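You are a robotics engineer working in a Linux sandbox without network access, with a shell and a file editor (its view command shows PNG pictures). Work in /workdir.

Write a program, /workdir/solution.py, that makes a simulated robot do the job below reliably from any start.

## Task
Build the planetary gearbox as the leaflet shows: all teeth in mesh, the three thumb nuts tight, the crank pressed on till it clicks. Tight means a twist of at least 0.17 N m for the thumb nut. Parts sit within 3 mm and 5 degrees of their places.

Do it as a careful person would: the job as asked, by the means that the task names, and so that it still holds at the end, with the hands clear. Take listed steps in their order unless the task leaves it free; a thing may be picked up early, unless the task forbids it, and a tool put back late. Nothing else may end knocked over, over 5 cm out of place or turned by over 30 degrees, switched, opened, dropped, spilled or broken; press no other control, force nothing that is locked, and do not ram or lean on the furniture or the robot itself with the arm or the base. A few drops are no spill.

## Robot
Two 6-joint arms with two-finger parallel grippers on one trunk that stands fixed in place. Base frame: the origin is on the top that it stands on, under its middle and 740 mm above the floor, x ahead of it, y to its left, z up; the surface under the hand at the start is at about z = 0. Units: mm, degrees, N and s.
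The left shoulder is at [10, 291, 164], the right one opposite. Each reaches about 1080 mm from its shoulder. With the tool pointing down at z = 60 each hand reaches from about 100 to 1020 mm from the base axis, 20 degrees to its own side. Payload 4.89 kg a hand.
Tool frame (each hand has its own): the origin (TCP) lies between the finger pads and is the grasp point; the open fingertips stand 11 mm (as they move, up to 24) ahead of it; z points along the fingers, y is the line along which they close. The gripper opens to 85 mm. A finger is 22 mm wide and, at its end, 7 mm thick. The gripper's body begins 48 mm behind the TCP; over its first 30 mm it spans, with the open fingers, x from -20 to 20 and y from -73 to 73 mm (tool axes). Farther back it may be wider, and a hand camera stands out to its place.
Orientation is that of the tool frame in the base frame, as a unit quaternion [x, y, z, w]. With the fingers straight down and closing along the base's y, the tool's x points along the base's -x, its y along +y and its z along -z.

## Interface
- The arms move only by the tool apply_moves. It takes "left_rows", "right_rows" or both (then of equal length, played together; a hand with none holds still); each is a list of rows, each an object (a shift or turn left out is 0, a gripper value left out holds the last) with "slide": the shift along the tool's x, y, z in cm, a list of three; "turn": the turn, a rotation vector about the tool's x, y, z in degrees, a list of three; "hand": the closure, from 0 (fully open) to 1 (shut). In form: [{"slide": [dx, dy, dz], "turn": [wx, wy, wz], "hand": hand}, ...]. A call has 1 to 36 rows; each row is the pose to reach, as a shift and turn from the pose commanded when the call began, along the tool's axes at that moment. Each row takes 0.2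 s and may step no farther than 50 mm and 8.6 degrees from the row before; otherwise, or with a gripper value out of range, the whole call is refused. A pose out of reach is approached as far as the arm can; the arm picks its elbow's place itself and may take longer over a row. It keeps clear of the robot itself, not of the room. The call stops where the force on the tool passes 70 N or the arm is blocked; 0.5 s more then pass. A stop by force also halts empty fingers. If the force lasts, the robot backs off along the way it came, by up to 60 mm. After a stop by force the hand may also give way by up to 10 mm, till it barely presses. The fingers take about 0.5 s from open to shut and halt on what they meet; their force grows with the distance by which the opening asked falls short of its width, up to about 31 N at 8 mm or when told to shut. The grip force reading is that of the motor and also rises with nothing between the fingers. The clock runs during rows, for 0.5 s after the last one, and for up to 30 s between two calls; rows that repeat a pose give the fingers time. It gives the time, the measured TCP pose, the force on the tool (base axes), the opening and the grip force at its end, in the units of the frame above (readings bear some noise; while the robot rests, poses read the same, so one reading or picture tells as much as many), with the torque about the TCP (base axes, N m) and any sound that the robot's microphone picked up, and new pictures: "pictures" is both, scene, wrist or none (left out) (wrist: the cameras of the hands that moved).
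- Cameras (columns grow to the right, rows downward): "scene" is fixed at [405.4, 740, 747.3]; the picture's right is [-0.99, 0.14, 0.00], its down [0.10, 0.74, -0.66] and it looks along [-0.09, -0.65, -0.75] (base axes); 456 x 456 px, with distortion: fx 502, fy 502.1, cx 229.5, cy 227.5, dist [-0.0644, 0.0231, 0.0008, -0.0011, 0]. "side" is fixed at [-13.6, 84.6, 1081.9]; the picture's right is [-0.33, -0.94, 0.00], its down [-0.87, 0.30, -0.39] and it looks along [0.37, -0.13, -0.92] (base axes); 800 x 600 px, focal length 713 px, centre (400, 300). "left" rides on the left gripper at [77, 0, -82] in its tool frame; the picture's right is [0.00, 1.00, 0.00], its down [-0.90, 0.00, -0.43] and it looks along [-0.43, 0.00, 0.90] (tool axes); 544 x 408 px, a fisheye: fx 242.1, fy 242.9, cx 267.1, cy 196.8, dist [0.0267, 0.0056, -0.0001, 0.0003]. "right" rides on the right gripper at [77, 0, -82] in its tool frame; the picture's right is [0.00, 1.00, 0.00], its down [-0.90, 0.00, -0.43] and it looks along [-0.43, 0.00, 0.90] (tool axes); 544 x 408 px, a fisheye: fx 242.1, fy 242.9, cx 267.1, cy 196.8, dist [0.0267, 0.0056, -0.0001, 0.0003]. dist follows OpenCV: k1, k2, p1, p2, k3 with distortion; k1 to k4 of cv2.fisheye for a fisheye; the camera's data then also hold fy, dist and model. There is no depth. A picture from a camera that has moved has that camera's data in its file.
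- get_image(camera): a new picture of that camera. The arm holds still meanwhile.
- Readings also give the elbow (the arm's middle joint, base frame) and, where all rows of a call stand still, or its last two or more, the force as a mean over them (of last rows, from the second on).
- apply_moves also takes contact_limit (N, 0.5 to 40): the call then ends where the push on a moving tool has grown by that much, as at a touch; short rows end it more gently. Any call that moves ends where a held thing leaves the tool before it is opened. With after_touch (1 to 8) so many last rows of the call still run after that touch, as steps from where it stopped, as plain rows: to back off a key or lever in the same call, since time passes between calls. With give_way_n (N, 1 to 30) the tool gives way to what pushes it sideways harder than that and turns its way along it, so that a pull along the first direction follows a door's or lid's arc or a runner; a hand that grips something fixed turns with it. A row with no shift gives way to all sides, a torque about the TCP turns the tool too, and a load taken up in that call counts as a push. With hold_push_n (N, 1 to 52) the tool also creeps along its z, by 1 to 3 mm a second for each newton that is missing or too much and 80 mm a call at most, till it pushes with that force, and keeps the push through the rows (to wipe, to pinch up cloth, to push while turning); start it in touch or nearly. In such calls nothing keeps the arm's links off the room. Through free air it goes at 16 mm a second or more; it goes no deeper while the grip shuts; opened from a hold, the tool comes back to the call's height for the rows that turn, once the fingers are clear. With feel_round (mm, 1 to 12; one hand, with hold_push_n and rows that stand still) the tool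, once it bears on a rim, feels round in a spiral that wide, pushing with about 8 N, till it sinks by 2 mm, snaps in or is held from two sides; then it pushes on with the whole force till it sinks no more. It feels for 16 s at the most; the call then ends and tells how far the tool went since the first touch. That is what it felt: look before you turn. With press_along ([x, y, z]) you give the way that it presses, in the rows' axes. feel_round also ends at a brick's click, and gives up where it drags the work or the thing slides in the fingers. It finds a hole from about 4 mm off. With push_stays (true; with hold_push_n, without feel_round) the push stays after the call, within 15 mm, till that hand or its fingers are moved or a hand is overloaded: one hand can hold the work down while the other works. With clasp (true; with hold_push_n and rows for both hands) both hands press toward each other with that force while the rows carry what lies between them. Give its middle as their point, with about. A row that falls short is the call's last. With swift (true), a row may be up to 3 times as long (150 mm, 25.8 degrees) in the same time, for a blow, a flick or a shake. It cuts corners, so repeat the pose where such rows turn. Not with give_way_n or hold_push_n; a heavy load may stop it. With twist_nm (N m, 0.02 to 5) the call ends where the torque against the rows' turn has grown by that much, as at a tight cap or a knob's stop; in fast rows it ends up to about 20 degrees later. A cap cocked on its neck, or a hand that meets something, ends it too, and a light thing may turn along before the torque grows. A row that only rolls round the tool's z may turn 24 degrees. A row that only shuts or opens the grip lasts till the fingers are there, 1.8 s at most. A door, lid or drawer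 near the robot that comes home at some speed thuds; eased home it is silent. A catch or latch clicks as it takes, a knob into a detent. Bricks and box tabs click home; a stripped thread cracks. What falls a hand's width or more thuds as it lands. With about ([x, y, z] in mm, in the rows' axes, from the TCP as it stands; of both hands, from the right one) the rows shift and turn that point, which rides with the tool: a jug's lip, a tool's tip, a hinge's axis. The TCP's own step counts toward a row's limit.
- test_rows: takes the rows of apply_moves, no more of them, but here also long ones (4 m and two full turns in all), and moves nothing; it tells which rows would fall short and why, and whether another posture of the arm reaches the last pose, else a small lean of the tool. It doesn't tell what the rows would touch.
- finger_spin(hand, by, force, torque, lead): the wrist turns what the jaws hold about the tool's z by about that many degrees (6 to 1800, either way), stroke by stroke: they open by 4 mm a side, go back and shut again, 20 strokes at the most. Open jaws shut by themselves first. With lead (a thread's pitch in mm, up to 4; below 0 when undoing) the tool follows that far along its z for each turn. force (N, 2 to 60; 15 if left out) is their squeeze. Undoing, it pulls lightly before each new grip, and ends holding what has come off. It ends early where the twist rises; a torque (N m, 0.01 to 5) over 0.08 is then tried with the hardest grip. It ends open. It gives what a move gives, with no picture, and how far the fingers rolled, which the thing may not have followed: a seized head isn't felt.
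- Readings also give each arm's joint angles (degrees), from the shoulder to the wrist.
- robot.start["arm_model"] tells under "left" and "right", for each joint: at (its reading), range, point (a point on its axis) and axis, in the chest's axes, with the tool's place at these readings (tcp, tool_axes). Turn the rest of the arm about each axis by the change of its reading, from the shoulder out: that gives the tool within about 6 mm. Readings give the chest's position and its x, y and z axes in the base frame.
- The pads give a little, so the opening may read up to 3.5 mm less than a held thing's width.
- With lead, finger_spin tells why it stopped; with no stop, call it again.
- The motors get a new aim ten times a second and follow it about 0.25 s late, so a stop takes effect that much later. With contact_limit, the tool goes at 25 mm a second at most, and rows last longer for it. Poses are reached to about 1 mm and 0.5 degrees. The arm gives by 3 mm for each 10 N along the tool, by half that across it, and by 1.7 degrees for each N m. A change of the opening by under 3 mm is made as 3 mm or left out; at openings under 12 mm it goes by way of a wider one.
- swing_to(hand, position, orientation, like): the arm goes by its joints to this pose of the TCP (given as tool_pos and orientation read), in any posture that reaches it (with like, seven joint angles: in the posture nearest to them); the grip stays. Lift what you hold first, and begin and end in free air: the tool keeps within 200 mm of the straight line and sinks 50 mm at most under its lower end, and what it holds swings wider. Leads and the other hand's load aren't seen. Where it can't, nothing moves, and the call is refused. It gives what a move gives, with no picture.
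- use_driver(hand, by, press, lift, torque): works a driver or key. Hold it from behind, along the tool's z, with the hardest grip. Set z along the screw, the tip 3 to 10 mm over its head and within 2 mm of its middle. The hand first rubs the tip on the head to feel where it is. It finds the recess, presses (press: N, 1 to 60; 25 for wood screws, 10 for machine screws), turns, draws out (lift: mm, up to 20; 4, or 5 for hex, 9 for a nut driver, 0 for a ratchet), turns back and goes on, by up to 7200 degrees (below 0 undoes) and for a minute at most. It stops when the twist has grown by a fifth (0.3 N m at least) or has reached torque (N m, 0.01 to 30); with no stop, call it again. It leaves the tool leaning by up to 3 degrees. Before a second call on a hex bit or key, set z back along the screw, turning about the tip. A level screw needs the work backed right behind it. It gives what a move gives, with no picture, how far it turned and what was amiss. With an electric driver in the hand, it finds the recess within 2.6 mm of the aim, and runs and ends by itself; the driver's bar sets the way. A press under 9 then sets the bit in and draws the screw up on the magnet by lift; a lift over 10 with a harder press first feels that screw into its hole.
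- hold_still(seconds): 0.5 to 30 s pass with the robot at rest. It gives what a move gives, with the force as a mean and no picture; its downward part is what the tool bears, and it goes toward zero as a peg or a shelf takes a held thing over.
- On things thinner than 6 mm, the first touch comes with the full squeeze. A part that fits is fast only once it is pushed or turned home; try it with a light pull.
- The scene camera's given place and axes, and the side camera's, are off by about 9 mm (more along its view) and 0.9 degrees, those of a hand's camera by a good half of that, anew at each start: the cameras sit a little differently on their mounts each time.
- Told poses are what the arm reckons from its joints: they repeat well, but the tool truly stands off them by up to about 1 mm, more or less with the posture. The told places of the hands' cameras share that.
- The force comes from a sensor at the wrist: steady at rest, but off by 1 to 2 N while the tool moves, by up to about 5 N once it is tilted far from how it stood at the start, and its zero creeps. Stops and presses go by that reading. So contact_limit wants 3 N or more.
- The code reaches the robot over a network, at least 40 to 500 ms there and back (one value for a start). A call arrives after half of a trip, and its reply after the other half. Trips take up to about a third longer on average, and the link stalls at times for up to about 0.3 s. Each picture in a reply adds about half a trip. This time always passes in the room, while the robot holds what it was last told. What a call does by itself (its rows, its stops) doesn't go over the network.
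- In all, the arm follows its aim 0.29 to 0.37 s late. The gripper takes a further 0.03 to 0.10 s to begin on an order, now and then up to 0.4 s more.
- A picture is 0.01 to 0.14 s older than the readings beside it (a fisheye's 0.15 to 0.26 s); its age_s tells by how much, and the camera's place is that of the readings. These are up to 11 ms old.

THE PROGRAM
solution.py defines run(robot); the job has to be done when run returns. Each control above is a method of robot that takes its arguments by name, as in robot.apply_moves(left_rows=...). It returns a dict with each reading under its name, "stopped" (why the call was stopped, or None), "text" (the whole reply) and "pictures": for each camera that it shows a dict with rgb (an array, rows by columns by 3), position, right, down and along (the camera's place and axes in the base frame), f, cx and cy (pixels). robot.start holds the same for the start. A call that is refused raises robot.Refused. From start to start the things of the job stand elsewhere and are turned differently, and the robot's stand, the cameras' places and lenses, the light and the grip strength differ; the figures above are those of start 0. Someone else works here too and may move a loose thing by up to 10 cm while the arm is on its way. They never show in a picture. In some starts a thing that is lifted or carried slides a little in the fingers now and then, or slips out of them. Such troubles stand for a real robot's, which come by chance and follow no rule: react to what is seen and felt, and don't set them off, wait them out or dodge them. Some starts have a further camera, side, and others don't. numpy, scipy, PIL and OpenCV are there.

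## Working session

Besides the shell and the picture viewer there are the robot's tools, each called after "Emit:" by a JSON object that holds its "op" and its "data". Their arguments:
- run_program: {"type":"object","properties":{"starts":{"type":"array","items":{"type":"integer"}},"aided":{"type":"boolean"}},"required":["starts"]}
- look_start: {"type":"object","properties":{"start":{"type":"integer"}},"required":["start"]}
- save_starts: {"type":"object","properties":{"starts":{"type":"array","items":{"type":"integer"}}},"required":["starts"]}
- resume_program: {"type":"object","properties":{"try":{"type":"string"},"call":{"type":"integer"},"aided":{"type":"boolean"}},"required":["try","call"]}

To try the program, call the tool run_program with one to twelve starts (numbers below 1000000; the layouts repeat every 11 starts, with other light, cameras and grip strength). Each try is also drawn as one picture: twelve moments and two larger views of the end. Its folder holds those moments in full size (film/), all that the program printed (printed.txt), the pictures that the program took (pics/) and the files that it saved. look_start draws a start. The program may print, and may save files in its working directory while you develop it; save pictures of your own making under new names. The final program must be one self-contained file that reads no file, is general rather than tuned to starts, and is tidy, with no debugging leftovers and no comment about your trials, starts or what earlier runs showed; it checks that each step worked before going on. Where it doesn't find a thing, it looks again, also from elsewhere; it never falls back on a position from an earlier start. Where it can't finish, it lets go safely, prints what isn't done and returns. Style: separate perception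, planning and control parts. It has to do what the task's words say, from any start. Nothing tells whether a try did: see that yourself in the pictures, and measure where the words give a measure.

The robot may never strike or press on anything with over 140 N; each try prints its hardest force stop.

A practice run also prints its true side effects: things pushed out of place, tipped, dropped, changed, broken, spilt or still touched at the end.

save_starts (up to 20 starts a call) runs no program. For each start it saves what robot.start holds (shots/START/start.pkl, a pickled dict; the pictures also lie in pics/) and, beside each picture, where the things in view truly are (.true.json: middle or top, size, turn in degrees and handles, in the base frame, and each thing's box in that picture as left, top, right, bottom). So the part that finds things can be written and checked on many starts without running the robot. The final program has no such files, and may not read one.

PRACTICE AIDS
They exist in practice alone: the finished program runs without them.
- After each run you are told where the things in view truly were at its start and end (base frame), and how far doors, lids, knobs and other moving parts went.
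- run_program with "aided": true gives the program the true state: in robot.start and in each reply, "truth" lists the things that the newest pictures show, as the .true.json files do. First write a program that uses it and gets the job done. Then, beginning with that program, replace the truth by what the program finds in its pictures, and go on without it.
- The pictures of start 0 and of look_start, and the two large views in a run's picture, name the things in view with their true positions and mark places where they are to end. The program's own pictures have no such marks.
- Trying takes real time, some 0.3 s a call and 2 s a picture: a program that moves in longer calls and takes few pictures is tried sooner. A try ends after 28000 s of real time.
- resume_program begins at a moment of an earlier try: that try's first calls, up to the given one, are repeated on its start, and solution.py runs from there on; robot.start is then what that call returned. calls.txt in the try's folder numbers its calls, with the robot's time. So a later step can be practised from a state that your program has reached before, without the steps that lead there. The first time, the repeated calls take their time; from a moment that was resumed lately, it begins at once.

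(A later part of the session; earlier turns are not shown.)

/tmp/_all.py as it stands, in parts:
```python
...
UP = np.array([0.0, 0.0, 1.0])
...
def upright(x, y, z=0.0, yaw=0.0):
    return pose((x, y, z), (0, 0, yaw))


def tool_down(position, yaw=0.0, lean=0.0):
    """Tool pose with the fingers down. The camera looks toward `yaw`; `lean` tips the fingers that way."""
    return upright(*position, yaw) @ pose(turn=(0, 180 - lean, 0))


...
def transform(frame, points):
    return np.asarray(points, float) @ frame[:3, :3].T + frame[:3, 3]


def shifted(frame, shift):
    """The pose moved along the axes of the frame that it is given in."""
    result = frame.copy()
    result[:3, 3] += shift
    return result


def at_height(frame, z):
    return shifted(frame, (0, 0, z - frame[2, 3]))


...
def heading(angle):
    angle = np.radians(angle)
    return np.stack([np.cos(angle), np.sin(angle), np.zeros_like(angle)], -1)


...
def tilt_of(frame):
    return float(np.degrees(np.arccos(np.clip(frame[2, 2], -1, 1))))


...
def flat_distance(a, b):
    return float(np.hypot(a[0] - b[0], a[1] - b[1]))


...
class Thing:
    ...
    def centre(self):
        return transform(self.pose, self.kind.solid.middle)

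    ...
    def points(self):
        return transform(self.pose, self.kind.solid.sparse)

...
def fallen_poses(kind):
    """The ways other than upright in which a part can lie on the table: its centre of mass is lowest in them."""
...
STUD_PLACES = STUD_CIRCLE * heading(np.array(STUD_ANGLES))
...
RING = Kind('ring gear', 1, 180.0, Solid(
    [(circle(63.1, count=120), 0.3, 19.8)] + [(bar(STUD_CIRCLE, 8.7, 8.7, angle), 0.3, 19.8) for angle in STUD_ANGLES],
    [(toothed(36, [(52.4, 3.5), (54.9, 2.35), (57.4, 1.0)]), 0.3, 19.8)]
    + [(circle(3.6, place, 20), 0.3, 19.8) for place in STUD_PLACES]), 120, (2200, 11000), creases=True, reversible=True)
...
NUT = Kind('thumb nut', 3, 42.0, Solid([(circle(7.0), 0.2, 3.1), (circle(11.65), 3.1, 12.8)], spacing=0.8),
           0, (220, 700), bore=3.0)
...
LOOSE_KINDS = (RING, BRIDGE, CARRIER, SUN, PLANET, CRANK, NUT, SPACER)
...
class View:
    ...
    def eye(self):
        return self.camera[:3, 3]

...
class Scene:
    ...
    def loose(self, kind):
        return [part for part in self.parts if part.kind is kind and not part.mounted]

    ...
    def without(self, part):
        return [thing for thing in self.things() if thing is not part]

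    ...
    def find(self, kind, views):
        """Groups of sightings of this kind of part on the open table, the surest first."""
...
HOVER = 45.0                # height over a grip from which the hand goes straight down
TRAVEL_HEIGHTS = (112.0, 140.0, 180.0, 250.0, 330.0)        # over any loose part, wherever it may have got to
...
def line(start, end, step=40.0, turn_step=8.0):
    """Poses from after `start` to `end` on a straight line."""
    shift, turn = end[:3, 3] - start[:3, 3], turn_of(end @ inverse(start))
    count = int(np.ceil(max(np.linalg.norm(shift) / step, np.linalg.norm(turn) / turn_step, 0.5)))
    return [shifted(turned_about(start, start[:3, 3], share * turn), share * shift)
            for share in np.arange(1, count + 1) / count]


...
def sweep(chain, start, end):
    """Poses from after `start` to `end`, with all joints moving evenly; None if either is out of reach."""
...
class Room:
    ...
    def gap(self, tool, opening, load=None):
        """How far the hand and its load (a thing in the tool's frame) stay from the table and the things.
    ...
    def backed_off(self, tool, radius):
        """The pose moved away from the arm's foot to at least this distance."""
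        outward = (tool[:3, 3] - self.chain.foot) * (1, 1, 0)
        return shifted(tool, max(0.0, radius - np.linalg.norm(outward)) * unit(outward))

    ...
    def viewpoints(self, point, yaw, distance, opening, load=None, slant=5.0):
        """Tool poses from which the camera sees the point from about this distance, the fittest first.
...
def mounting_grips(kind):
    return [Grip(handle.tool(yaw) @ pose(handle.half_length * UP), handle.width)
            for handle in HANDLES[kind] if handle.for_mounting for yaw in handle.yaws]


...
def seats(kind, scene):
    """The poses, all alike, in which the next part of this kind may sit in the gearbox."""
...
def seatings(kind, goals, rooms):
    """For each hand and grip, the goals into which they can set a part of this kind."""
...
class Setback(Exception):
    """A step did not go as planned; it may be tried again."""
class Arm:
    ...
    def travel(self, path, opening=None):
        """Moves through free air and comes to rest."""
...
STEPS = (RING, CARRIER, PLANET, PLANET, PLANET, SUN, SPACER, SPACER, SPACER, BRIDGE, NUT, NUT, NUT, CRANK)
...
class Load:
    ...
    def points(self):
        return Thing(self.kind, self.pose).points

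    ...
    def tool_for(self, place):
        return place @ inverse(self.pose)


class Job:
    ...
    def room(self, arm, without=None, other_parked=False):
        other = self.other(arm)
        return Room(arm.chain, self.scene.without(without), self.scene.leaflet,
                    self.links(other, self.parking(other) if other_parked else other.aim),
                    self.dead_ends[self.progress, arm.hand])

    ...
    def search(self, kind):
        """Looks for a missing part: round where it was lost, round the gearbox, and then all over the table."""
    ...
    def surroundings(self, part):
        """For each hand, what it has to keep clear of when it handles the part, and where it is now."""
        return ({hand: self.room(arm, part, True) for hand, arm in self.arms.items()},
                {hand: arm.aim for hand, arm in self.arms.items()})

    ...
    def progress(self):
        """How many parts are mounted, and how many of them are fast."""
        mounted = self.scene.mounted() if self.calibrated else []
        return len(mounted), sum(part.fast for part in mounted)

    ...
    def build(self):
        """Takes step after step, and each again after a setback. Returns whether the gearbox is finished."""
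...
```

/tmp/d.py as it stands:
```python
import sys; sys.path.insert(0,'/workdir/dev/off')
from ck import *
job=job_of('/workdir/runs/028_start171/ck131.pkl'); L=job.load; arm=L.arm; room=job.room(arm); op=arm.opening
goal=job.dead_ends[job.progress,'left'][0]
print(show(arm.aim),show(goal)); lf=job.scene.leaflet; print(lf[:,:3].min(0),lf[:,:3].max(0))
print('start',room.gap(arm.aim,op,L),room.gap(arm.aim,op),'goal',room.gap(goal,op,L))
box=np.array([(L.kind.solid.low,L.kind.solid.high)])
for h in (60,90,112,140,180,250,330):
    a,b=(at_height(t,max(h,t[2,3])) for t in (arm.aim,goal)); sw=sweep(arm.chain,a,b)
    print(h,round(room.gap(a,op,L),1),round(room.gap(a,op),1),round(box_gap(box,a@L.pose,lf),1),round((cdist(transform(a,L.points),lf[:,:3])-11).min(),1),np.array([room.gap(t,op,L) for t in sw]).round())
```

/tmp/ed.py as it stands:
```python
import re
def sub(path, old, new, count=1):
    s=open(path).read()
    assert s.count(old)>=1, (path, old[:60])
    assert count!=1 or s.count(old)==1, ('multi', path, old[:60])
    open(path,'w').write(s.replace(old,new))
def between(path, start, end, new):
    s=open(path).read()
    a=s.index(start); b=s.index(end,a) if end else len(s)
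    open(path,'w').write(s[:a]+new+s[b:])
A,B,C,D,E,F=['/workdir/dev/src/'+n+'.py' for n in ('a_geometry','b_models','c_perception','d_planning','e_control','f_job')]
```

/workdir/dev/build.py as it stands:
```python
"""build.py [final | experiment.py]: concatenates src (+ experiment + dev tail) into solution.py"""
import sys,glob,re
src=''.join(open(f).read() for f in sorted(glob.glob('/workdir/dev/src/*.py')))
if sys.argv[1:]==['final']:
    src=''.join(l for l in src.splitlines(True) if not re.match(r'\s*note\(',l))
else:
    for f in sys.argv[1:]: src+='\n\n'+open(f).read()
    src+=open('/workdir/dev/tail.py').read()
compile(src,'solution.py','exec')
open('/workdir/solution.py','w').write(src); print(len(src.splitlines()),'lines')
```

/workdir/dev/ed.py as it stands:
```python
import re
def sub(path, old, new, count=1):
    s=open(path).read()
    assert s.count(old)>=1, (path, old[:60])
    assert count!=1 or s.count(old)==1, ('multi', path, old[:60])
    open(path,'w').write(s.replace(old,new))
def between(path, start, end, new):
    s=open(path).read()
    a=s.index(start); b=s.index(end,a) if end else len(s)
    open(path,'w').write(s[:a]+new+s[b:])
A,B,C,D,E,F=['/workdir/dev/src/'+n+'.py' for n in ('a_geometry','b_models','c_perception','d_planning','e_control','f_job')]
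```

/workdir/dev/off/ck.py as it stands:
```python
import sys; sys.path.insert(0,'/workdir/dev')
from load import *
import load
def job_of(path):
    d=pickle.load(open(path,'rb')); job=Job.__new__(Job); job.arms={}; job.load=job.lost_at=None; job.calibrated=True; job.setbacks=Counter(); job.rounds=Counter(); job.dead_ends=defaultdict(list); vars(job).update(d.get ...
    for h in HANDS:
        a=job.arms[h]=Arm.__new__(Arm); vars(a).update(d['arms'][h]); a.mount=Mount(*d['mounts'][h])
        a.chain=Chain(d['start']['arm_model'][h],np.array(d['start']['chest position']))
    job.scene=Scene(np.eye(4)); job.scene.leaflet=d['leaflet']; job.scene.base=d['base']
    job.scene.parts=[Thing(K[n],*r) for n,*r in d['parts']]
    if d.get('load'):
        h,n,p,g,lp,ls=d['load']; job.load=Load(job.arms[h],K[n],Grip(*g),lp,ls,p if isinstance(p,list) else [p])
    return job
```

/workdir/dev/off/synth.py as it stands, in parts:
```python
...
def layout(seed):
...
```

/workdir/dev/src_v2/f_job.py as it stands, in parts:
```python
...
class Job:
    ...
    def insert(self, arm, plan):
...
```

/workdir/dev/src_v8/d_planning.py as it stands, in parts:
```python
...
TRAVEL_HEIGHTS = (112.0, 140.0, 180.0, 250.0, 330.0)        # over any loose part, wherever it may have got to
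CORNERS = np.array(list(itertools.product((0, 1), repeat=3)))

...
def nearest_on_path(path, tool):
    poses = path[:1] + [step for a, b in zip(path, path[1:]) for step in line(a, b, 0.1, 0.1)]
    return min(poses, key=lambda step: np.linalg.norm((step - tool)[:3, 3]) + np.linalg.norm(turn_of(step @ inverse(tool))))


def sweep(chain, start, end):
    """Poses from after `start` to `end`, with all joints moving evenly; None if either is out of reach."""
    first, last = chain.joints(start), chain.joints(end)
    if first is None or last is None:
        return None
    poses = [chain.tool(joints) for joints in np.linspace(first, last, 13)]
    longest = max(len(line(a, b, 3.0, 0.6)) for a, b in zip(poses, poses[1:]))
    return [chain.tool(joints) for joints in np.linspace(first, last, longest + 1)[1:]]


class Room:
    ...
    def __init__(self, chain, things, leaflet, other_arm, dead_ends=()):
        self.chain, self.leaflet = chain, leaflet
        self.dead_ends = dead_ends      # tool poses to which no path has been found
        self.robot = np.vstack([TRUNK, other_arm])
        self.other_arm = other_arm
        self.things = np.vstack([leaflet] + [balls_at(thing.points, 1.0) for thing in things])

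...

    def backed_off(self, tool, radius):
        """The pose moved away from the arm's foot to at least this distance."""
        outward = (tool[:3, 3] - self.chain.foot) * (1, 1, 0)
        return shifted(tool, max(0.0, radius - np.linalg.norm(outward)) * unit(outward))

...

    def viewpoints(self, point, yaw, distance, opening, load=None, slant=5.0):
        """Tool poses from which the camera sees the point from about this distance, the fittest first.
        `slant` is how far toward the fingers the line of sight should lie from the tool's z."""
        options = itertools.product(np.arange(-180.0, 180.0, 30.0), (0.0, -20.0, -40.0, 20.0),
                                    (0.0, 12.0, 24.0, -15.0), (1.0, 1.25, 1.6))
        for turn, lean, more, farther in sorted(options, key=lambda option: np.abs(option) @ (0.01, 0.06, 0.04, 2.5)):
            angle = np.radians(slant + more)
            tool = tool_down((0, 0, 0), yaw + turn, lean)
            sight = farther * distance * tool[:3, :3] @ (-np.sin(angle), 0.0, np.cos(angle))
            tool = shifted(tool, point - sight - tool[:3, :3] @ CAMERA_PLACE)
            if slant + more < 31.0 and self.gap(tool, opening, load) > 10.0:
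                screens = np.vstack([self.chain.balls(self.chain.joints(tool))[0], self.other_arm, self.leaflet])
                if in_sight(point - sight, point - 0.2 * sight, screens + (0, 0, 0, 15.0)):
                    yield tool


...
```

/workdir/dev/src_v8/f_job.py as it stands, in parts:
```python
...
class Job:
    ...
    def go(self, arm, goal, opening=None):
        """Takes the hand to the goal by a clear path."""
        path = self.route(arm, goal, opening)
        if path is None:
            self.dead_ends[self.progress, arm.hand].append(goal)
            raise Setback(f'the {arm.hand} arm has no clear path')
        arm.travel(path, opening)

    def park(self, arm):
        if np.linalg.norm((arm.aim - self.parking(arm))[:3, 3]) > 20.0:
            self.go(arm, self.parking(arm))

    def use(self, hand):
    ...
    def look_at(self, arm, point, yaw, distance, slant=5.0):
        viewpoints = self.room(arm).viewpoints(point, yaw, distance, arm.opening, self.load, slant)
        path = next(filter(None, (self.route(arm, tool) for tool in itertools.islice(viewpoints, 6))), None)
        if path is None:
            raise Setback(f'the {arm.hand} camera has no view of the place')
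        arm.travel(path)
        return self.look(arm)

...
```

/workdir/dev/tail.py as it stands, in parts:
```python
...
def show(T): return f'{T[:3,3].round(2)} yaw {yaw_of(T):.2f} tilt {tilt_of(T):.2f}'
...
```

```bash
cd /workdir; python - <<'E'
exec(open('/workdir/dev/ed.py').read())
s=open(D).read()
a=s.index("    def backed_off(self, tool, radius):"); b=s.index("    def viewpoints(")
s=s[:a]+'''    def ascents(self, stop, height, shifts, opening, load):
        """Straight ways from a pose up to this height. Where one is very near something, it does not get nearer."""
        for shift in shifts:
            top = shifted(at_height(stop, max(stop[2, 3], height)), shift)
            way = [stop] + ([] if np.allclose(stop, top, atol=0.1) else line(stop, top, 20.0 if shift.any() else 40.0))
            gaps = (self.gap(tool, opening, load) for tool in way)
            if all(after > min(3.0, before) - 0.1 for before, after in itertools.pairwise(gaps)):
                yield way

    def routes(self, start, goal, opening, load=None):
        """Clear paths from start to goal, the lowest first: up, across by the joints, and down. Next to the leaflet
        or the arm's own foot, the ways up and down may have to slant."""
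        if self.gap(goal, opening) <= 0.0:
            return
        midway = tool_down(self.chain.foot * (1, 1, 0) + (350.0, -100.0 * self.chain.side, 0.0))
        heights = (0.0, 60.0, 90.0) * (flat_distance(start[:3, 3], goal[:3, 3]) < 90.0) + TRAVEL_HEIGHTS
        for shifts, via, height in itertools.product((SLANTS[:1], SLANTS), ([], [midway]), heights):
            ways = (itertools.islice(self.ascents(stop, height, shifts, opening, load), 3) for stop in (start, goal))
            for up, down in itertools.product(*ways):
                stops = [up[-1], *(at_height(stop, height) for stop in via), down[-1]]
                sweeps = [sweep(self.chain, a, b) for a, b in itertools.pairwise(stops)]
                least = np.clip(min(self.gap(way[-1], opening, load) for way in (up, down)) - 1.0, 0.0, 12.0)
                if all(poses and all(self.gap(tool, opening, load) > least for tool in poses) for poses in sweeps):
                    yield up[1:] + sum(sweeps, []) + down[-2::-1]

'''+s[b:]
s=s.replace("CORNERS = np.array(","SLANTS = np.vstack([np.zeros(3)] + [aside * heading(np.arange(0.0, 360.0, 45.0)) for aside in (60.0, 130.0)])\nCORNERS = np.array(")
s=s.replace("for a, b in zip(path, path[1:])","for a, b in itertools.pairwise(path)").replace("for a, b in zip(poses, poses[1:])","for a, b in itertools.pairwise(poses)")
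s=s.replace("# tool poses to which no path has been found","# tool poses to or from which no path has been found")
open(D,'w').write(s)
sub(F,'''        if path is None:
            self.dead_ends[self.progress, arm.hand].append(goal)
            raise Setback(f'the {arm.hand} arm has no clear path')
        arm.travel(path, opening)
''','''        if path is None:
            raise self.stuck(arm, goal)
        arm.travel(path, opening)

    def stuck(self, arm, *goals):
        """Notes the ends of a path that was not found, so that the next plan does without them."""
        self.dead_ends[self.progress, arm.hand] += [*goals, arm.aim]
        return Setback(f'the {arm.hand} arm has no clear path')
''')
sub(F,"            raise Setback(f'the {arm.hand} camera has no view of the place')\n","            raise self.stuck(arm)\n")
E
cat >> /tmp/d.py <<'E'
t0=time.time()
for g in job.dead_ends[job.progress,'left'][:1]+[shifted(L.tool_for(L.places[-1]),HOVER*UP)]:
  for p in itertools.islice(room.routes(arm.aim,g,op,L),2): print([tuple(t[:3,3].round().astype(int).tolist()) for t in p], np.array([room.gap(t,op,L) for t in p]).round(), time.time()-t0)
E
python /tmp/d.py | tail -5; python dev/off/synth.py 110 111
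```

```text
330 15.0 15.0 15.0 50.5 [15. 15. 15. 15. 15.]
[(520, 276, 90), (531, 287, 97), (541, 297, 105), (552, 308, 112), (520, 303, 119), (489, 298, 122), (457, 294, 124), (425, 290, 122), (394, 286, 118), (364, 283, 112), (364, 283, 83)] [-3.  5. 15. 15. 14. 15. 15. 15. 15. 15. 15.] 0.4292728900909424
[(520, 276, 90), (531, 287, 97), (541, 297, 105), (552, 308, 112), (523, 313, 117), (493, 318, 119), (464, 321, 119), (435, 324, 117), (406, 325, 112), (396, 314, 105), (385, 304, 97), (374, 293, 90), (364, 283, 83)] [-3.  5. 15. 15. 15. 15. 15. 15. 15. 15. 15. 15. 15.] 0.5146641731262207
[(531, 286, 83), (552, 308, 83), (538, 293, 83), (524, 279, 83), (510, 265, 83)] [ 11.  15.  15.   2. -12.] 0.981403112411499
[(511, 296, 83), (510, 325, 83), (510, 305, 83), (510, 285, 83), (510, 265, 83)] [  8.  15.  15.  -2. -12.] 1.015486240386963
ok  110 base [291. -73.] rounds 32 max 3 cpu 125 {}
```

```bash
cd /workdir; cat > dev/off/synthdrop.py <<'E'
"""synthdrop.py FIRST LAST: one part lies anywhere near its way to the gearbox, in any stable pose; is it mounted in the mock?"""
import sys; sys.path.insert(0,'/workdir/dev/off')
from synth import *
def case(seed):
    job=layout(seed//4+1000); sc=job.scene; job.calibrated=True; rng=np.random.default_rng(seed); upto=int(rng.integers(14))
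    near=lambda kind: min(sc.loose(kind), key=lambda part: flat_distance(part.centre, sc.base[:3, 3]))
    for kind in STEPS[:upto]:
        part=near(kind); part.pose=seats(kind,sc)[0]; part.mounted=True; part.fast=kind is NUT
    kind=STEPS[upto]; part=near(kind); ways=[np.eye(4)]*2+fallen_poses(kind)
    feet=np.array([a.chain.foot[:2] for a in job.arms.values()]); others=np.vstack([t.points[::2,:2] for t in sc.without(part)])
    while True:
        u=rng.random()**1.5; p=(1-u)*part.centre+u*sc.base[:3,3]+rng.normal(0,60,3)
        t=Thing(kind,upright(p[0],p[1],0,rng.uniform(0,360))@ways[rng.integers(len(ways))]); q=t.points[::2,:2]
        if (cdist(q,others).min()>3 and flat_distance(t.centre,sc.base[:3,3])>85 and cdist(q,sc.leaflet[:,:2]).min()>10 and cdist(q,feet).min()>78
            and np.linalg.norm(q,axis=1).min()>40 and t.centre[0]>20 and all(flat_distance(t.centre,o.centre)>65 for o in sc.parts if o is not part and (o.kind is RING or kind is RING))): break
    part.pose=t.pose
    for o in sc.loose(kind):
        if o is not part: o.kind=copy.copy(kind)
    info=f'{kind.name} at {t.centre.round()} tilt {tilt_of(t.pose):.0f} others {cdist(q,others).min():.0f} base {flat_distance(t.centre,sc.base[:3,3]):.0f} leaflet {cdist(q,sc.leaflet[:,:2]).min():.0f} feet {cdist(q,feet).min():.0f}'
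    advance=job.advance; job.advance=lambda: job.progress[0]==upto and advance()
    return job,info
if __name__=='__main__':
  for seed in (range(int(sys.argv[1]),int(sys.argv[2])) if len(sys.argv)==3 else map(int,sys.argv[2:])):
    LOG.clear(); job,info=case(seed); t0=time.process_time(); ok=job.build()
    sb=[l[8:50] for l in LOG if l.startswith('SETBACK')]
    print('ok ' if ok else 'BAD',seed,info,'rounds',sum(job.rounds.values()),f'cpu {time.process_time()-t0:.0f}',dict(Counter(sb)),flush=True)
    open(f'/tmp/drop{seed}.txt','w').write('\n'.join(LOG))
E
python - <<'E'
s=open('/workdir/dev/off/synthdrop.py').read()
s=s.replace("""    for o in sc.loose(kind):
        if o is not part: o.kind=copy.copy(kind)
""","""    rest=[o for o in sc.loose(kind) if o is not part]; loose=sc.loose; sc.loose=lambda k:[o for o in loose(k) if o not in rest]
""")
open('/workdir/dev/off/synthdrop.py','w').write(s)
E
export OMP_NUM_THREADS=1 OPENBLAS_NUM_THREADS=1; (timeout 560 python dev/off/synthdrop.py 0 200 > /tmp/s1.txt 2>&1 &) ; timeout 560 python dev/off/synthdrop.py 1000 1200 > /tmp/s2.txt 2>&1; cat /tmp/s1.txt /tmp/s2.txt | wc -l; grep -hv "{}" /tmp/s1.txt /tmp/s2.txt | cut -c1-230
```

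```text
46
Traceback (most recent call last):
  File "/workdir/dev/off/synthdrop.py", line 23, in <module>
    LOG.clear(); job,info=case(seed); t0=time.process_time(); ok=job.build()
                                                                 ~~~~~~~~~^^
  File "/tmp/_all.py", line 2329, in build
    if not self.advance():
           ~~~~~~~~~~~~^^
  File "/workdir/dev/off/synthdrop.py", line 19, in <lambda>
    advance=job.advance; job.advance=lambda: job.progress[0]==upto and advance()
                                                                       ~~~~~~~^^
  File "/tmp/_all.py", line 2299, in advance
    self.work_on(STEPS[self.progress[0]])
    ~~~~~~~~~~~~^^^^^^^^^^^^^^^^^^^^^^^^^
  File "/tmp/_all.py", line 2211, in work_on
    self.search(kind)
    ~~~~~~~~~~~^^^^^^
  File "/tmp/_all.py", line 2013, in search
    spots = strange_spots(kind, self.scene.known_to(views), self.scene.hiding_places())
                                ~~~~~~~~~~~~~~~~~~~^^^^^^^
  File "/tmp/_all.py", line 1151, in known_to
    return [view.knowing(self.things(), np.vstack([self.leaflet, bores])) for view in views]
            ^^^^^^^^^^^^
AttributeError: 'FakeView' object has no attribute 'knowing'
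Traceback (most recent call last):
  File "/workdir/dev/off/synthdrop.py", line 23, in <module>
    LOG.clear(); job,info=case(seed); t0=time.process_time(); ok=job.build()
                                                                 ~~~~~~~~~^^
  File "/tmp/_all.py", line 2329, in build
    if not self.advance():
           ~~~~~~~~~~~~^^
  File "/workdir/dev/off/synthdrop.py", line 19, in <lambda>
    advance=job.advance; job.advance=lambda: job.progress[0]==upto and advance()
                                                                       ~~~~~~~^^
  File "/tmp/_all.py", line 2299, in advance
    self.work_on(STEPS[self.progress[0]])
    ~~~~~~~~~~~~^^^^^^^^^^^^^^^^^^^^^^^^^
  File "/tmp/_all.py", line 2211, in work_on
    self.search(kind)
    ~~~~~~~~~~~^^^^^^
  File "/tmp/_all.py", line 2013, in search
    spots = strange_spots(kind, self.scene.known_to(views), self.scene.hiding_places())
                                ~~~~~~~~~~~~~~~~~~~^^^^^^^
  File "/tmp/_all.py", line 1151, in known_to
    return [view.knowing(self.things(), np.vstack([self.leaflet, bores])) for view in views]
            ^^^^^^^^^^^^
AttributeError: 'FakeView' object has no attribute 'knowing'
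```

```bash
cd /workdir; sed -i 's/if o not in rest\]$/if o not in rest]; sc.missing=lambda k:0/' dev/off/synthdrop.py; export OMP_NUM_THREADS=1 OPENBLAS_NUM_THREADS=1; (timeout 1500 python dev/off/synthdrop.py 0 400 > /tmp/s1.txt 2>&1 &) ; (timeout 1500 python dev/off/synthdrop.py 1000 1400 > /tmp/s2.txt 2>&1 &); sleep 570; cat /tmp/s1.txt /tmp/s2.txt | wc -l; grep -hv "{}" /tmp/s1.txt /tmp/s2.txt | cut -c1-230
```

```text
93
ok  6 spacer at [  73. -112.    7.] tilt 0 others 155 base 310 leaflet 440 feet 301 rounds 4 cpu 6 {'the right arm has no clear path  ': 2}
```

```bash
cd /workdir; cat /tmp/drop6.txt | cut -c1-220; sort -k1,1 /tmp/s1.txt /tmp/s2.txt | awk '{for(i=1;i<=NF;i++) if($i=="cpu") print $(i+1), $0}' | sort -rn | head -8 | cut -c1-170; sleep 500;  cat /tmp/s1.txt /tmp/s2.txt | wc -l; grep -hv "{}" /tmp/s1.txt /tmp/s2.txt | cut -c1-230
```

```text
===== (6, 0) spacer 
plan spacer right True part [  72.66 -111.63    0.  ] yaw 118.79 tilt 0.00 pick yaw 14 tilt 0 goal [316.81 -97.64  30.  ] yaw 120.00 tilt 0.00 tilt 0
plan spacer right True part [  72.66 -111.63    0.  ] yaw 118.79 tilt 0.00 pick yaw 14 tilt 0 goal [316.81 -97.64  30.  ] yaw 120.00 tilt 0.00 tilt 0
SETBACK the right arm has no clear path  
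===== (6, 0) spacer 
plan spacer right True part [  72.66 -111.63    0.  ] yaw 118.79 tilt 0.00 pick yaw 44 tilt 0 goal [316.81 -97.64  30.  ] yaw 120.00 tilt 0.00 tilt 0
plan spacer right True part [  72.66 -111.63    0.  ] yaw 118.79 tilt 0.00 pick yaw 44 tilt 0 goal [316.81 -97.64  30.  ] yaw 120.00 tilt 0.00 tilt 0
SETBACK the right arm has no clear path  
===== (6, 0) spacer 
plan spacer right True part [  72.66 -111.63    0.  ] yaw 118.79 tilt 0.00 pick yaw -16 tilt 0 goal [316.81 -97.64  30.  ] yaw 120.00 tilt 0.00 tilt 0
plan spacer right True part [  72.66 -111.63    0.  ] yaw 118.79 tilt 0.00 pick yaw -16 tilt 0 goal [316.81 -97.64  30.  ] yaw 120.00 tilt 0.00 tilt 0
===== (7, 0) spacer 
169 BAD 5 bearing bridge at [ 189. -203.   11.] tilt 180 others 53 base 211 leaflet 252 feet 182 rounds 30 cpu 169 {}
125 BAD 1045 bearing bridge at [305. 243.  11.] tilt 180 others 30 base 381 leaflet 119 feet 257 rounds 30 cpu 125 {}
46 ok  4 thumb nut at [322. -36.   6.] tilt 180 others 10 base 102 leaflet 193 feet 453 rounds 6 cpu 46 {}
34 ok  1004 thumb nut at [ 273. -283.    7.] tilt 0 others 175 base 323 leaflet 237 feet 242 rounds 4 cpu 34 {}
32 ok  0 thumb nut at [ 235. -204.    6.] tilt 180 others 50 base 213 leaflet 266 feet 267 rounds 6 cpu 32 {}
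29 ok  1000 planet gear at [448. 238.  15.] tilt 180 others 79 base 241 leaflet 73 feet 409 rounds 6 cpu 29 {}
26 ok  8 thumb nut at [418.  71.  12.] tilt 90 others 104 base 196 leaflet 69 feet 490 rounds 6 cpu 26 {}
26 ok  1025 thumb nut at [126. 179.  12.] tilt 90 others 68 base 156 leaflet 377 feet 242 rounds 6 cpu 26 {}
149
ok  6 spacer at [  73. -112.    7.] tilt 0 others 155 base 310 leaflet 440 feet 301 rounds 4 cpu 6 {'the right arm has no clear path  ': 2}
```

```bash
cd /workdir; grep -h "^BAD" /tmp/s1.txt /tmp/s2.txt | cut -c1-200; grep -h "bridge" /tmp/s1.txt /tmp/s2.txt | cut -c1-140; grep plan /tmp/drop5.txt | uniq | head -8 | cut -c1-220; grep plan /tmp/drop1045.txt | uniq | head -5 | cut -c1-220; python - <<'E'
import sys; sys.path.insert(0,'/workdir/dev')
from load import *
for k in LOOSE_KINDS: print(k.name,[(round(tilt_of(w)), round(transform(w,k.solid.mass_centre)[2],1)) for w in fallen_poses(k)])
E
```

```text
BAD 5 bearing bridge at [ 189. -203.   11.] tilt 180 others 53 base 211 leaflet 252 feet 182 rounds 30 cpu 169 {}
BAD 41 bearing bridge at [308. 109.  11.] tilt 180 others 19 base 177 leaflet 143 feet 327 rounds 30 cpu 201 {}
BAD 1045 bearing bridge at [305. 243.  11.] tilt 180 others 30 base 381 leaflet 119 feet 257 rounds 30 cpu 125 {}
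BAD 1056 bearing bridge at [ 241. -335.   11.] tilt 180 others 33 base 349 leaflet 284 feet 125 rounds 30 cpu 236 {}
BAD 5 bearing bridge at [ 189. -203.   11.] tilt 180 others 53 base 211 leaflet 252 feet 182 rounds 30 cpu 169 {}
ok  28 bearing bridge at [ 452. -240.    3.] tilt 0 others 43 base 358 leaflet 41 feet 354 rounds 2 cpu 1 {}
BAD 41 bearing bridge at [308. 109.  11.] tilt 180 others 19 base 177 leaflet 143 feet 327 rounds 30 cpu 201 {}
ok  44 bearing bridge at [ 366. -360.    3.] tilt 0 others 22 base 309 leaflet 133 feet 247 rounds 2 cpu 1 {}
ok  70 bearing bridge at [ 405. -275.    3.] tilt 0 others 23 base 178 leaflet 145 feet 327 rounds 2 cpu 1 {}
ok  75 bearing bridge at [ 421. -309.    3.] tilt 0 others 66 base 321 leaflet 86 feet 322 rounds 2 cpu 1 {}
ok  1010 bearing bridge at [216. 220.   3.] tilt 0 others 22 base 164 leaflet 196 feet 177 rounds 2 cpu 1 {}
ok  1043 bearing bridge at [ 182. -318.    3.] tilt 0 others 133 base 373 leaflet 304 feet 104 rounds 4 cpu 6 {}
BAD 1045 bearing bridge at [305. 243.  11.] tilt 180 others 30 base 381 leaflet 119 feet 257 rounds 30 cpu 125 {}
BAD 1056 bearing bridge at [ 241. -335.   11.] tilt 180 others 33 base 349 leaflet 284 feet 125 rounds 30 cpu 236 {}
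plan bearing bridge right False part [ 189.13 -203.02   14.  ] yaw -128.15 tilt 180.00 pick yaw 22 tilt 5 goal [ 159.95 -200.03   14.  ] yaw -128.15 tilt 180.00 tilt 5
plan bearing bridge right False part [ 159.95 -200.03   14.  ] yaw -128.15 tilt 180.00 pick yaw -38 tilt 0 goal [ 159.95 -200.03   14.  ] yaw -128.15 tilt 180.00 tilt 0
plan bearing bridge left False part [304.96 243.12  14.  ] yaw -73.58 tilt 180.00 pick yaw 16 tilt 5 goal [399.99 279.94  14.  ] yaw -73.58 tilt 180.00 tilt 5
plan bearing bridge left False part [399.99 279.94  14.  ] yaw -73.58 tilt 180.00 pick yaw 16 tilt 5 goal [399.99 279.94  14.  ] yaw -73.58 tilt 180.00 tilt 5
ring gear []
bearing bridge [(180, np.float64(10.1))]
planet carrier [(180, np.float64(20.8)), (105, np.float64(27.6))]
sun gear [(111, np.float64(17.5)), (108, np.float64(17.7)), (108, np.float64(17.7)), (180, np.float64(35.1))]
planet gear [(180, np.float64(14.8)), (129, np.float64(17.2)), (90, np.float64(20.2))]
crank [(90, np.float64(9.8)), (90, np.float64(9.8)), (147, np.float64(17.8)), (147, np.float64(17.8))]
thumb nut [(180, np.float64(5.8)), (90, np.float64(12.0))]
spacer [(90, np.float64(7.7))]
```

```bash
cd /workdir; sleep 400; cat /tmp/s1.txt /tmp/s2.txt | wc -l; grep -h "^BAD\|: [0-9]}" /tmp/s1.txt /tmp/s2.txt | cut -c1-200; pgrep -f synthdrop
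```

```text
198
BAD 5 bearing bridge at [ 189. -203.   11.] tilt 180 others 53 base 211 leaflet 252 feet 182 rounds 30 cpu 169 {}
ok  6 spacer at [  73. -112.    7.] tilt 0 others 155 base 310 leaflet 440 feet 301 rounds 4 cpu 6 {'the right arm has no clear path  ': 2}
BAD 41 bearing bridge at [308. 109.  11.] tilt 180 others 19 base 177 leaflet 143 feet 327 rounds 30 cpu 201 {}
BAD 1045 bearing bridge at [305. 243.  11.] tilt 180 others 30 base 381 leaflet 119 feet 257 rounds 30 cpu 125 {}
BAD 1056 bearing bridge at [ 241. -335.   11.] tilt 180 others 33 base 349 leaflet 284 feet 125 rounds 30 cpu 236 {}
BAD 1071 thumb nut at [ 66. -11.   7.] tilt 0 others 45 base 270 leaflet 386 feet 398 rounds 17 cpu 170 {'there is no way to bring the thumb nut to ': 9}
```

```bash
cd /workdir; grep -h "examined" runs/02[2-8]*/trace.txt | python -c "
import sys,re,collections
C=collections.defaultdict(list)
for l in sys.stdin:
    m=re.search(r'examined ([a-z ]+) \[.*\(.\[ *(\S+) +(\S+) +(\S+) *\] yaw \S+ tilt ([0-9.]+)',l)
    if m and m[1]!='crank': C[m[1]].append((round(float(m[5])),round(float(m[4]))))
for k,v in C.items(): print(k,dict(collections.Counter(v)))
"; grep -c "slipped" runs/02[2-8]*/printed.txt | awk -F: '{s+=$2; n++} END{print s,n}'; grep -h -B400 "SETBACK a part slipped" runs/02[2-8]*/trace.txt | grep "=====\|SETBACK a part" | grep -B1 "SETBACK a part" | grep ===== | sed 's/.*) //; s/ check.*//' | sort | uniq -c
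```

```text
planet carrier {(0, 0): 48, (29, 14): 1, (22, 20): 1, (20, 20): 1}
spacer {(0, 0): 80, (115, 14): 1, (90, 8): 4, (107, 13): 1, (29, 4): 1, (27, 5): 1, (18, 3): 1, (31, 4): 1, (2, 31): 1}
bearing bridge {(0, 0): 12, (18, 13): 1}
thumb nut {(0, 0): 89, (3, 50): 1, (90, 12): 7, (180, 13): 4}
planet gear {(0, 0): 45, (1, 18): 1, (17, 6): 1, (129, 23): 1}
sun gear {(0, 0): 46}
ring gear {(0, 0): 17, (5, 5): 1, (7, 7): 1, (5, 6): 1, (7, 8): 1}
29 75
      2 crank
      4 planet carrier
      3 planet gear
      2 spacer
      2 sun gear
     13 thumb nut
```

```bash
cd /workdir; python - <<'E'
import glob,re
for f in sorted(glob.glob('runs/02[2-8]*/trace.txt')):
    L=open(f).read().split('\n')
    for i,l in enumerate(L):
        if 'SETBACK a part slipped' in l:
            plan=next(x for x in L[i::-1] if '# plan' in x); g=next(x for x in L[i::-1] if '# gripped' in x)
            if 'nut' in plan:
                m=re.search(r'(left|right) (True|False).*?tilt (\S+) pick yaw \S+ tilt (\d+)',plan)
                print(f[5:17],m.groups(),g[5:22],re.search(r'p=\[.*?\]',L[i-1])[0],L[i-1].split()[1],L[i-1][L[i-1].find('STOP'):][:24])
E
```

```text
023_start122 ('right', 'True', '0.00', '0') gripped 24.0 23.5 p=[240.9, -171.4, 72.0] apply_moves STOP stopped in row 5 (r
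023_start128 ('right', 'True', '0.00', '0') gripped 24.0 23.5 p=[338.6, -133.1, 123.3] apply_moves STOP stopped in row 6 (r
024_start136 ('right', 'True', '0.00', '0') gripped 23.7 23.5 p=[240.1, -103.8, 138.5] apply_moves STOP stopped in row 5 (r
024_start138 ('right', 'True', '0.00', '0') gripped 22.9 23.5 p=[449.6, -45.1, 71.5] apply_moves STOP stopped in row 6 (r
025_start148 ('right', 'True', '0.00', '0') gripped 22.8 23.5 p=[301.9, -53.8, 123.3] apply_moves STOP stopped in row 6 (r
025_start149 ('right', 'True', '0.00', '0') gripped 22.8 23.5 p=[314.0, -169.3, 72.1] apply_moves STOP stopped in row 6 (r
025_start150 ('right', 'True', '0.00', '0') gripped 23.2 23.5 p=[339.7, -400.2, 72.6] apply_moves STOP stopped in row 6 (r
026_start160 ('right', 'True', '0.00', '0') gripped 23.7 23.5 p=[313.5, -138.2, 118.8] apply_moves STOP stopped in row 5 (r
026_start160 ('right', 'False', '90.00', '45') gripped 23.9 23.5 p=[287.0, -153.9, 37.7] apply_moves STOP stopped in row 10 (
028_start176 ('right', 'True', '0.00', '0') gripped 23.2 23.5 p=[432.6, -120.3, 117.3] apply_moves STOP stopped in row 4 (r
028_start179 ('right', 'True', '0.00', '0') gripped 23.6 23.5 p=[175.8, -156.9, 72.4] apply_moves STOP stopped in row 5 (r
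028_start179 ('right', 'True', '0.00', '0') gripped 22.8 23.5 p=[249.7, -39.8, 132.3] apply_moves STOP stopped in row 8 (r
028_start179 ('right', 'True', '0.00', '0') gripped 23.6 23.5 p=[236.6, -148.1, 128.0] apply_moves STOP stopped in row 5 (r
```

```bash
cd /workdir; cp -r dev/src dev/src_v9; export OMP_NUM_THREADS=1 OPENBLAS_NUM_THREADS=1; (timeout 570 python dev/off/synth.py 20 40 > /tmp/s1.txt 2>&1 &) ; timeout 570 python dev/off/synth.py 120 140 > /tmp/s2.txt 2>&1; cat /tmp/s1.txt /tmp/s2.txt | cut -c1-200
```

```text
ok  20 base [296. -25.] rounds 30 max 3 cpu 100 {}
BAD 21 base [183.  37.] rounds 42 max 17 cpu 60 {'(12, 2) thumb nut :there is no way to bring the thumb nut to its seat  ': 9}
ok  22 base [330. -11.] rounds 34 max 5 cpu 86 {}
ok  23 base [190.  43.] rounds 26 max 3 cpu 42 {}
ok  24 base [292.  18.] rounds 30 max 3 cpu 71 {}
ok  25 base [ 256. -139.] rounds 32 max 3 cpu 92 {}
ok  26 base [345.  88.] rounds 26 max 3 cpu 51 {}
ok  120 base [330.  22.] rounds 28 max 5 cpu 49 {}
ok  121 base [311.  26.] rounds 32 max 5 cpu 81 {}
ok  122 base [214.  90.] rounds 26 max 3 cpu 55 {}
ok  123 base [208. -91.] rounds 26 max 3 cpu 61 {}
ok  124 base [354.  44.] rounds 28 max 3 cpu 60 {}
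ok  125 base [ 207. -112.] rounds 28 max 3 cpu 58 {}
ok  126 base [193.  78.] rounds 26 max 5 cpu 41 {}
ok  127 base [172. 117.] rounds 28 max 5 cpu 41 {}
ok  128 base [ 265. -118.] rounds 28 max 3 cpu 73 {}
ok  129 base [235. -86.] rounds 22 max 3 cpu 40 {}
```

```bash
cd /workdir; tail -n 26 /tmp/synth21.txt | head -12 | cut -c1-200; cat > /tmp/e.py <<'E'
import sys; sys.path.insert(0,'/workdir/dev/off')
from synth import *
job=layout(21); sc=job.scene; job.calibrated=True
print('base',show(sc.base),'studs',transform(sc.base,STUD_PLACES).round())
for kind in STEPS[:10]:
    part=min(sc.loose(kind), key=lambda part: flat_distance(part.centre, sc.base[:3, 3])); part.pose=seats(kind,sc)[0]; part.mounted=True
part=sc.loose(NUT)[0]; rooms,tools=job.surroundings(part)
ch=seatings(NUT,seats(NUT,sc),rooms)
print(Counter((h,tuple(g[:2,3].round())) for (h,_),gs in ch.items() for g in gs))
print([p.centre.round() for p in sc.loose(NUT)])
for p in transform(sc.base,STUD_PLACES):
  for h,room in rooms.items():
    g=mounting_grips(NUT)[0]
    print(p.round(),h,np.array([room.gap(upright(*p[:2],50,y)@g.tool,g.opening) for y in range(0,360,15)]).round())
E
python /tmp/e.py
```

```text
===== (12, 2) thumb nut 
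SETBACK there is no way to bring the thumb nut to its seat  
===== (12, 2) thumb nut 
===== (12, 2) thumb nut 
SETBACK there is no way to bring the thumb nut to its seat  
===== (12, 2) thumb nut 
===== (12, 2) thumb nut 
SETBACK there is no way to bring the thumb nut to its seat  
===== (12, 2) thumb nut 
===== (12, 2) thumb nut 
SETBACK there is no way to bring the thumb nut to its seat  
===== (12, 2) thumb nut 
base [183.17  36.6    0.  ] yaw -6.91 tilt 0.00 studs [[192. 106.   0.]
 [119.   9.   0.]
 [239.  -5.   0.]]
Counter({('left', (np.float64(192.0), np.float64(106.0))): 132, ('left', (np.float64(239.0), np.float64(-5.0))): 132, ('right', (np.float64(192.0), np.float64(106.0))): 132, ('right', (np.float64(239.0), np.float64(-5.0))): 132})
[array([392., 210.,   7.]), array([ 537., -467.,    7.]), array([ 101., -239.,    7.])]
[192. 106.   0.] left [  4.   4.   4.   4.   6.   9.   9.   6.   4. -inf   4.   4.   4.   4.   4.   4.   6.   9.   9.   6.   4.   4.   4.   4.]
[192. 106.   0.] right [  4.   4.   4.   4.   6.   9.   9.   6.   4.   4.   4.   4.   4.   4.   4.   4. -inf   9.   9.   6.   4.   4.   4.   4.]
[119.   9.   0.] left [-inf -inf -inf -inf -inf -inf -inf -inf -inf -inf -inf -inf   6.   9. -inf -inf -inf -inf -inf -inf -inf -inf -inf -inf]
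[119.   9.   0.] right [-inf -inf -inf -inf -inf -inf -inf -inf -inf -inf -inf -inf   6.   9. -inf -inf -inf -inf -inf -inf -inf -inf -inf -inf]
[239.  -5.   0.] left [  4.   4.   4.   4.   4.   4.   4.   4.   6. -inf   9.   6.   4.   4.   4.   4.   4.   4.   4.   4.   6.   8.   9.   6.]
[239.  -5.   0.] right [  4.   4.   4.   4.   4.   4.   4.   4.   6.   8.   9.   6.   4.   4.   4. -inf   4.   4.   4.   4.   6.   8.   9.   6.]
```

```bash
cd /workdir; python dev/build.py final; python dev/off/names.py solution.py; grep -n "note(\|show(\|checkpoint\|_tb\|pickle\|open(" solution.py; awk 'length>120{c++; if(length>m)m=length} END{print c,m}' solution.py; awk 'length>124{print FILENAME":"NR": "length}' solution.py | wc -l; grep -n -i "trial\|start [0-9]\|earlier\|run [0-9]" solution.py; python -m pyflakes solution.py 2>&1 | head; python --version
```

```text
2338 lines
undefined set()
unused ['run']
unknown attrs set()
27 130
13
703:    def misfits(trial):
704:        correction, placed = pose(trial[:3], trial[3:6]), shifted(plate, (*trial[6:], 0))
python3.13: No module named pyflakes
Python 3.13.15
```

```bash
cd /workdir; sed -i 's/def misfits(trial):/def misfits(guess):/; s/pose(trial\[:3\], trial\[3:6\]), shifted(plate, (\*trial\[6:\], 0))/pose(guess[:3], guess[3:6]), shifted(plate, (*guess[6:], 0))/' dev/src/c_perception.py; awk 'length>120 && $0 !~ /^ *note\(/ {print FILENAME":"FNR":"$0}' dev/src/*.py | sed 's/dev.src.//'
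```

```text
b_models.py:41:        self.bottoms = self._map([(outline, bottom) for outline, bottom, _ in sorted(prisms, key=lambda prism: -prism[1])])
b_models.py:157:    stable = (heights <= ndimage.minimum_filter(heights, 7, mode=('wrap', 'nearest'))) & (heights < 32.0) & (tips > 45.0)
b_models.py:188:    + [(circle(3.6, place, 20), 0.3, 19.8) for place in STUD_PLACES]), 120, (2200, 11000), creases=True, reversible=True)
c_perception.py:94:        low, high = (np.clip(corner, 0, result.shape[::-1]).astype(int) for corner in (outline.min(0) - 5, outline.max(0) + 6))
c_perception.py:163:            self._evidence[colour] = (likeness * (1.0 - self.explained) - (1.0 - likeness) * np.maximum(other, 0.3)) * self.free
c_perception.py:175:            return ramp(self.value / self._background(), 0.75, 0.5) * (1 - ramp(self.saturation * self.value, 0.1, 0.18))
c_perception.py:366:    window = cv2.warpAffine(view.evidence(kind.colour), np.c_[np.eye(2), margin - low], (high - low + 2 * margin).tolist())
c_perception.py:453:            guess = max((match_views(kind, turned_about(guess, Thing(kind, guess).centre, turn), views, 4.0) for turn in turns),
c_perception.py:473:    merits = scores / max(scores.max(), 1.0) + [0.5 * fit.support for fit in fits] + 0.06 * (np.arange(len(fits)) < lying)
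c_perception.py:513:        return sum(sample(view.likeness(thing.kind.colour) * view.free, view.project(transform(frame, thing.points))).sum()
c_perception.py:550:        costs += [min(unevenness(shaft_faces(sun @ upright(*shift, 0, turn), view.eye, rays), colours) for shift in shifts)
c_perception.py:585:    count, labels, stats, centres = cv2.connectedComponentsWithStats(cv2.morphologyEx(mask, cv2.MORPH_CLOSE, np.ones((3, 3))))
c_perception.py:704:            return (np.linalg.norm(points[:, :2] - ring.pose[:2, 3], axis=1) > STUD_CIRCLE - 5.0).sum() + 25 * (teeth == 0)
c_perception.py:761:        fit = refine([RING], found, [view], (5, 5, 0.5, 0.01, 0.01, 5), [part for part in self.mounted() if part is not ring])
d_planning.py:62:                beads(upper, (0, 0, 0), (0, 0, self.upper), 50), beads(fore, (0, -inward * 130, 0), (0, 15 * inward, 0), 57)]
d_planning.py:71:CAMERA_AND_PLUG = np.array([((38.0, -17.0, -126.0), (100.0, 17.0, -75.0)), ((-56.0, -25.0, -122.0), (-38.0, 25.0, -77.0))])
d_planning.py:113:    return min(poses, key=lambda step: np.linalg.norm((step - tool)[:3, 3]) + np.linalg.norm(turn_of(step @ inverse(tool))))
d_planning.py:145:                or ball_gap(far, np.vstack([self.robot, self.leaflet])) < 25.0 or box_gap(boxes, tool, robot, 25.0) < 23.0):
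d_planning.py:251:    + [Handle(reach * heading(angle), 0.5, 5.0, 17.5, (angle, angle + 180.0)) for angle in STUD_ANGLES for reach in (35.0, 52.0)],
d_planning.py:253:    CRANK: [Handle(CENTRE, 2.0, 12.0, 24.0, (0.0, 180.0), True), Handle(np.array([37.8, 0.0, 0.0]), 16.0, 36.0, 14.0, ALL_ROUND),
d_planning.py:282:    heights = [lowest(hand_boxes(handle.width + 2.0), frame @ tool) + PAD_PLACES @ (frame @ tool)[2, :3] for frame in frames]
d_planning.py:393:        cost += abs(wrap(tool_yaw(pick) - tool_yaw(tools[hand]))) / 90.0 + flat_distance(pick[:3, 3], tools[hand][:3, 3]) / 400.0
f_job.py:95:        return np.vstack([*arm.chain.balls(arm.joints if joints is None else joints), beads(tool, (0, 0, -30), (0, 0, -90), 85)])
f_job.py:314:        if not arm.holds(grip.width) or (plan.mounts and seen_apart(part.kind, in_tool, seen.pose, view) > 1.0 + self.tolerance):
f_job.py:323:        self.load = Load(arm, part.kind, grip, in_tool, seen.pose, [part.pose] if plan.mounts else [plan.goal, part.pose])
f_job.py:439:        part = min(self.scene.loose(kind), key=lambda part: flat_distance(part.centre, self.scene.base[:3, 3]), default=None)
f_job.py:570:        for action in (self.recover, self.let_go, *(partial(self.park, arm) for arm in self.arms.values() if self.scene)):
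```

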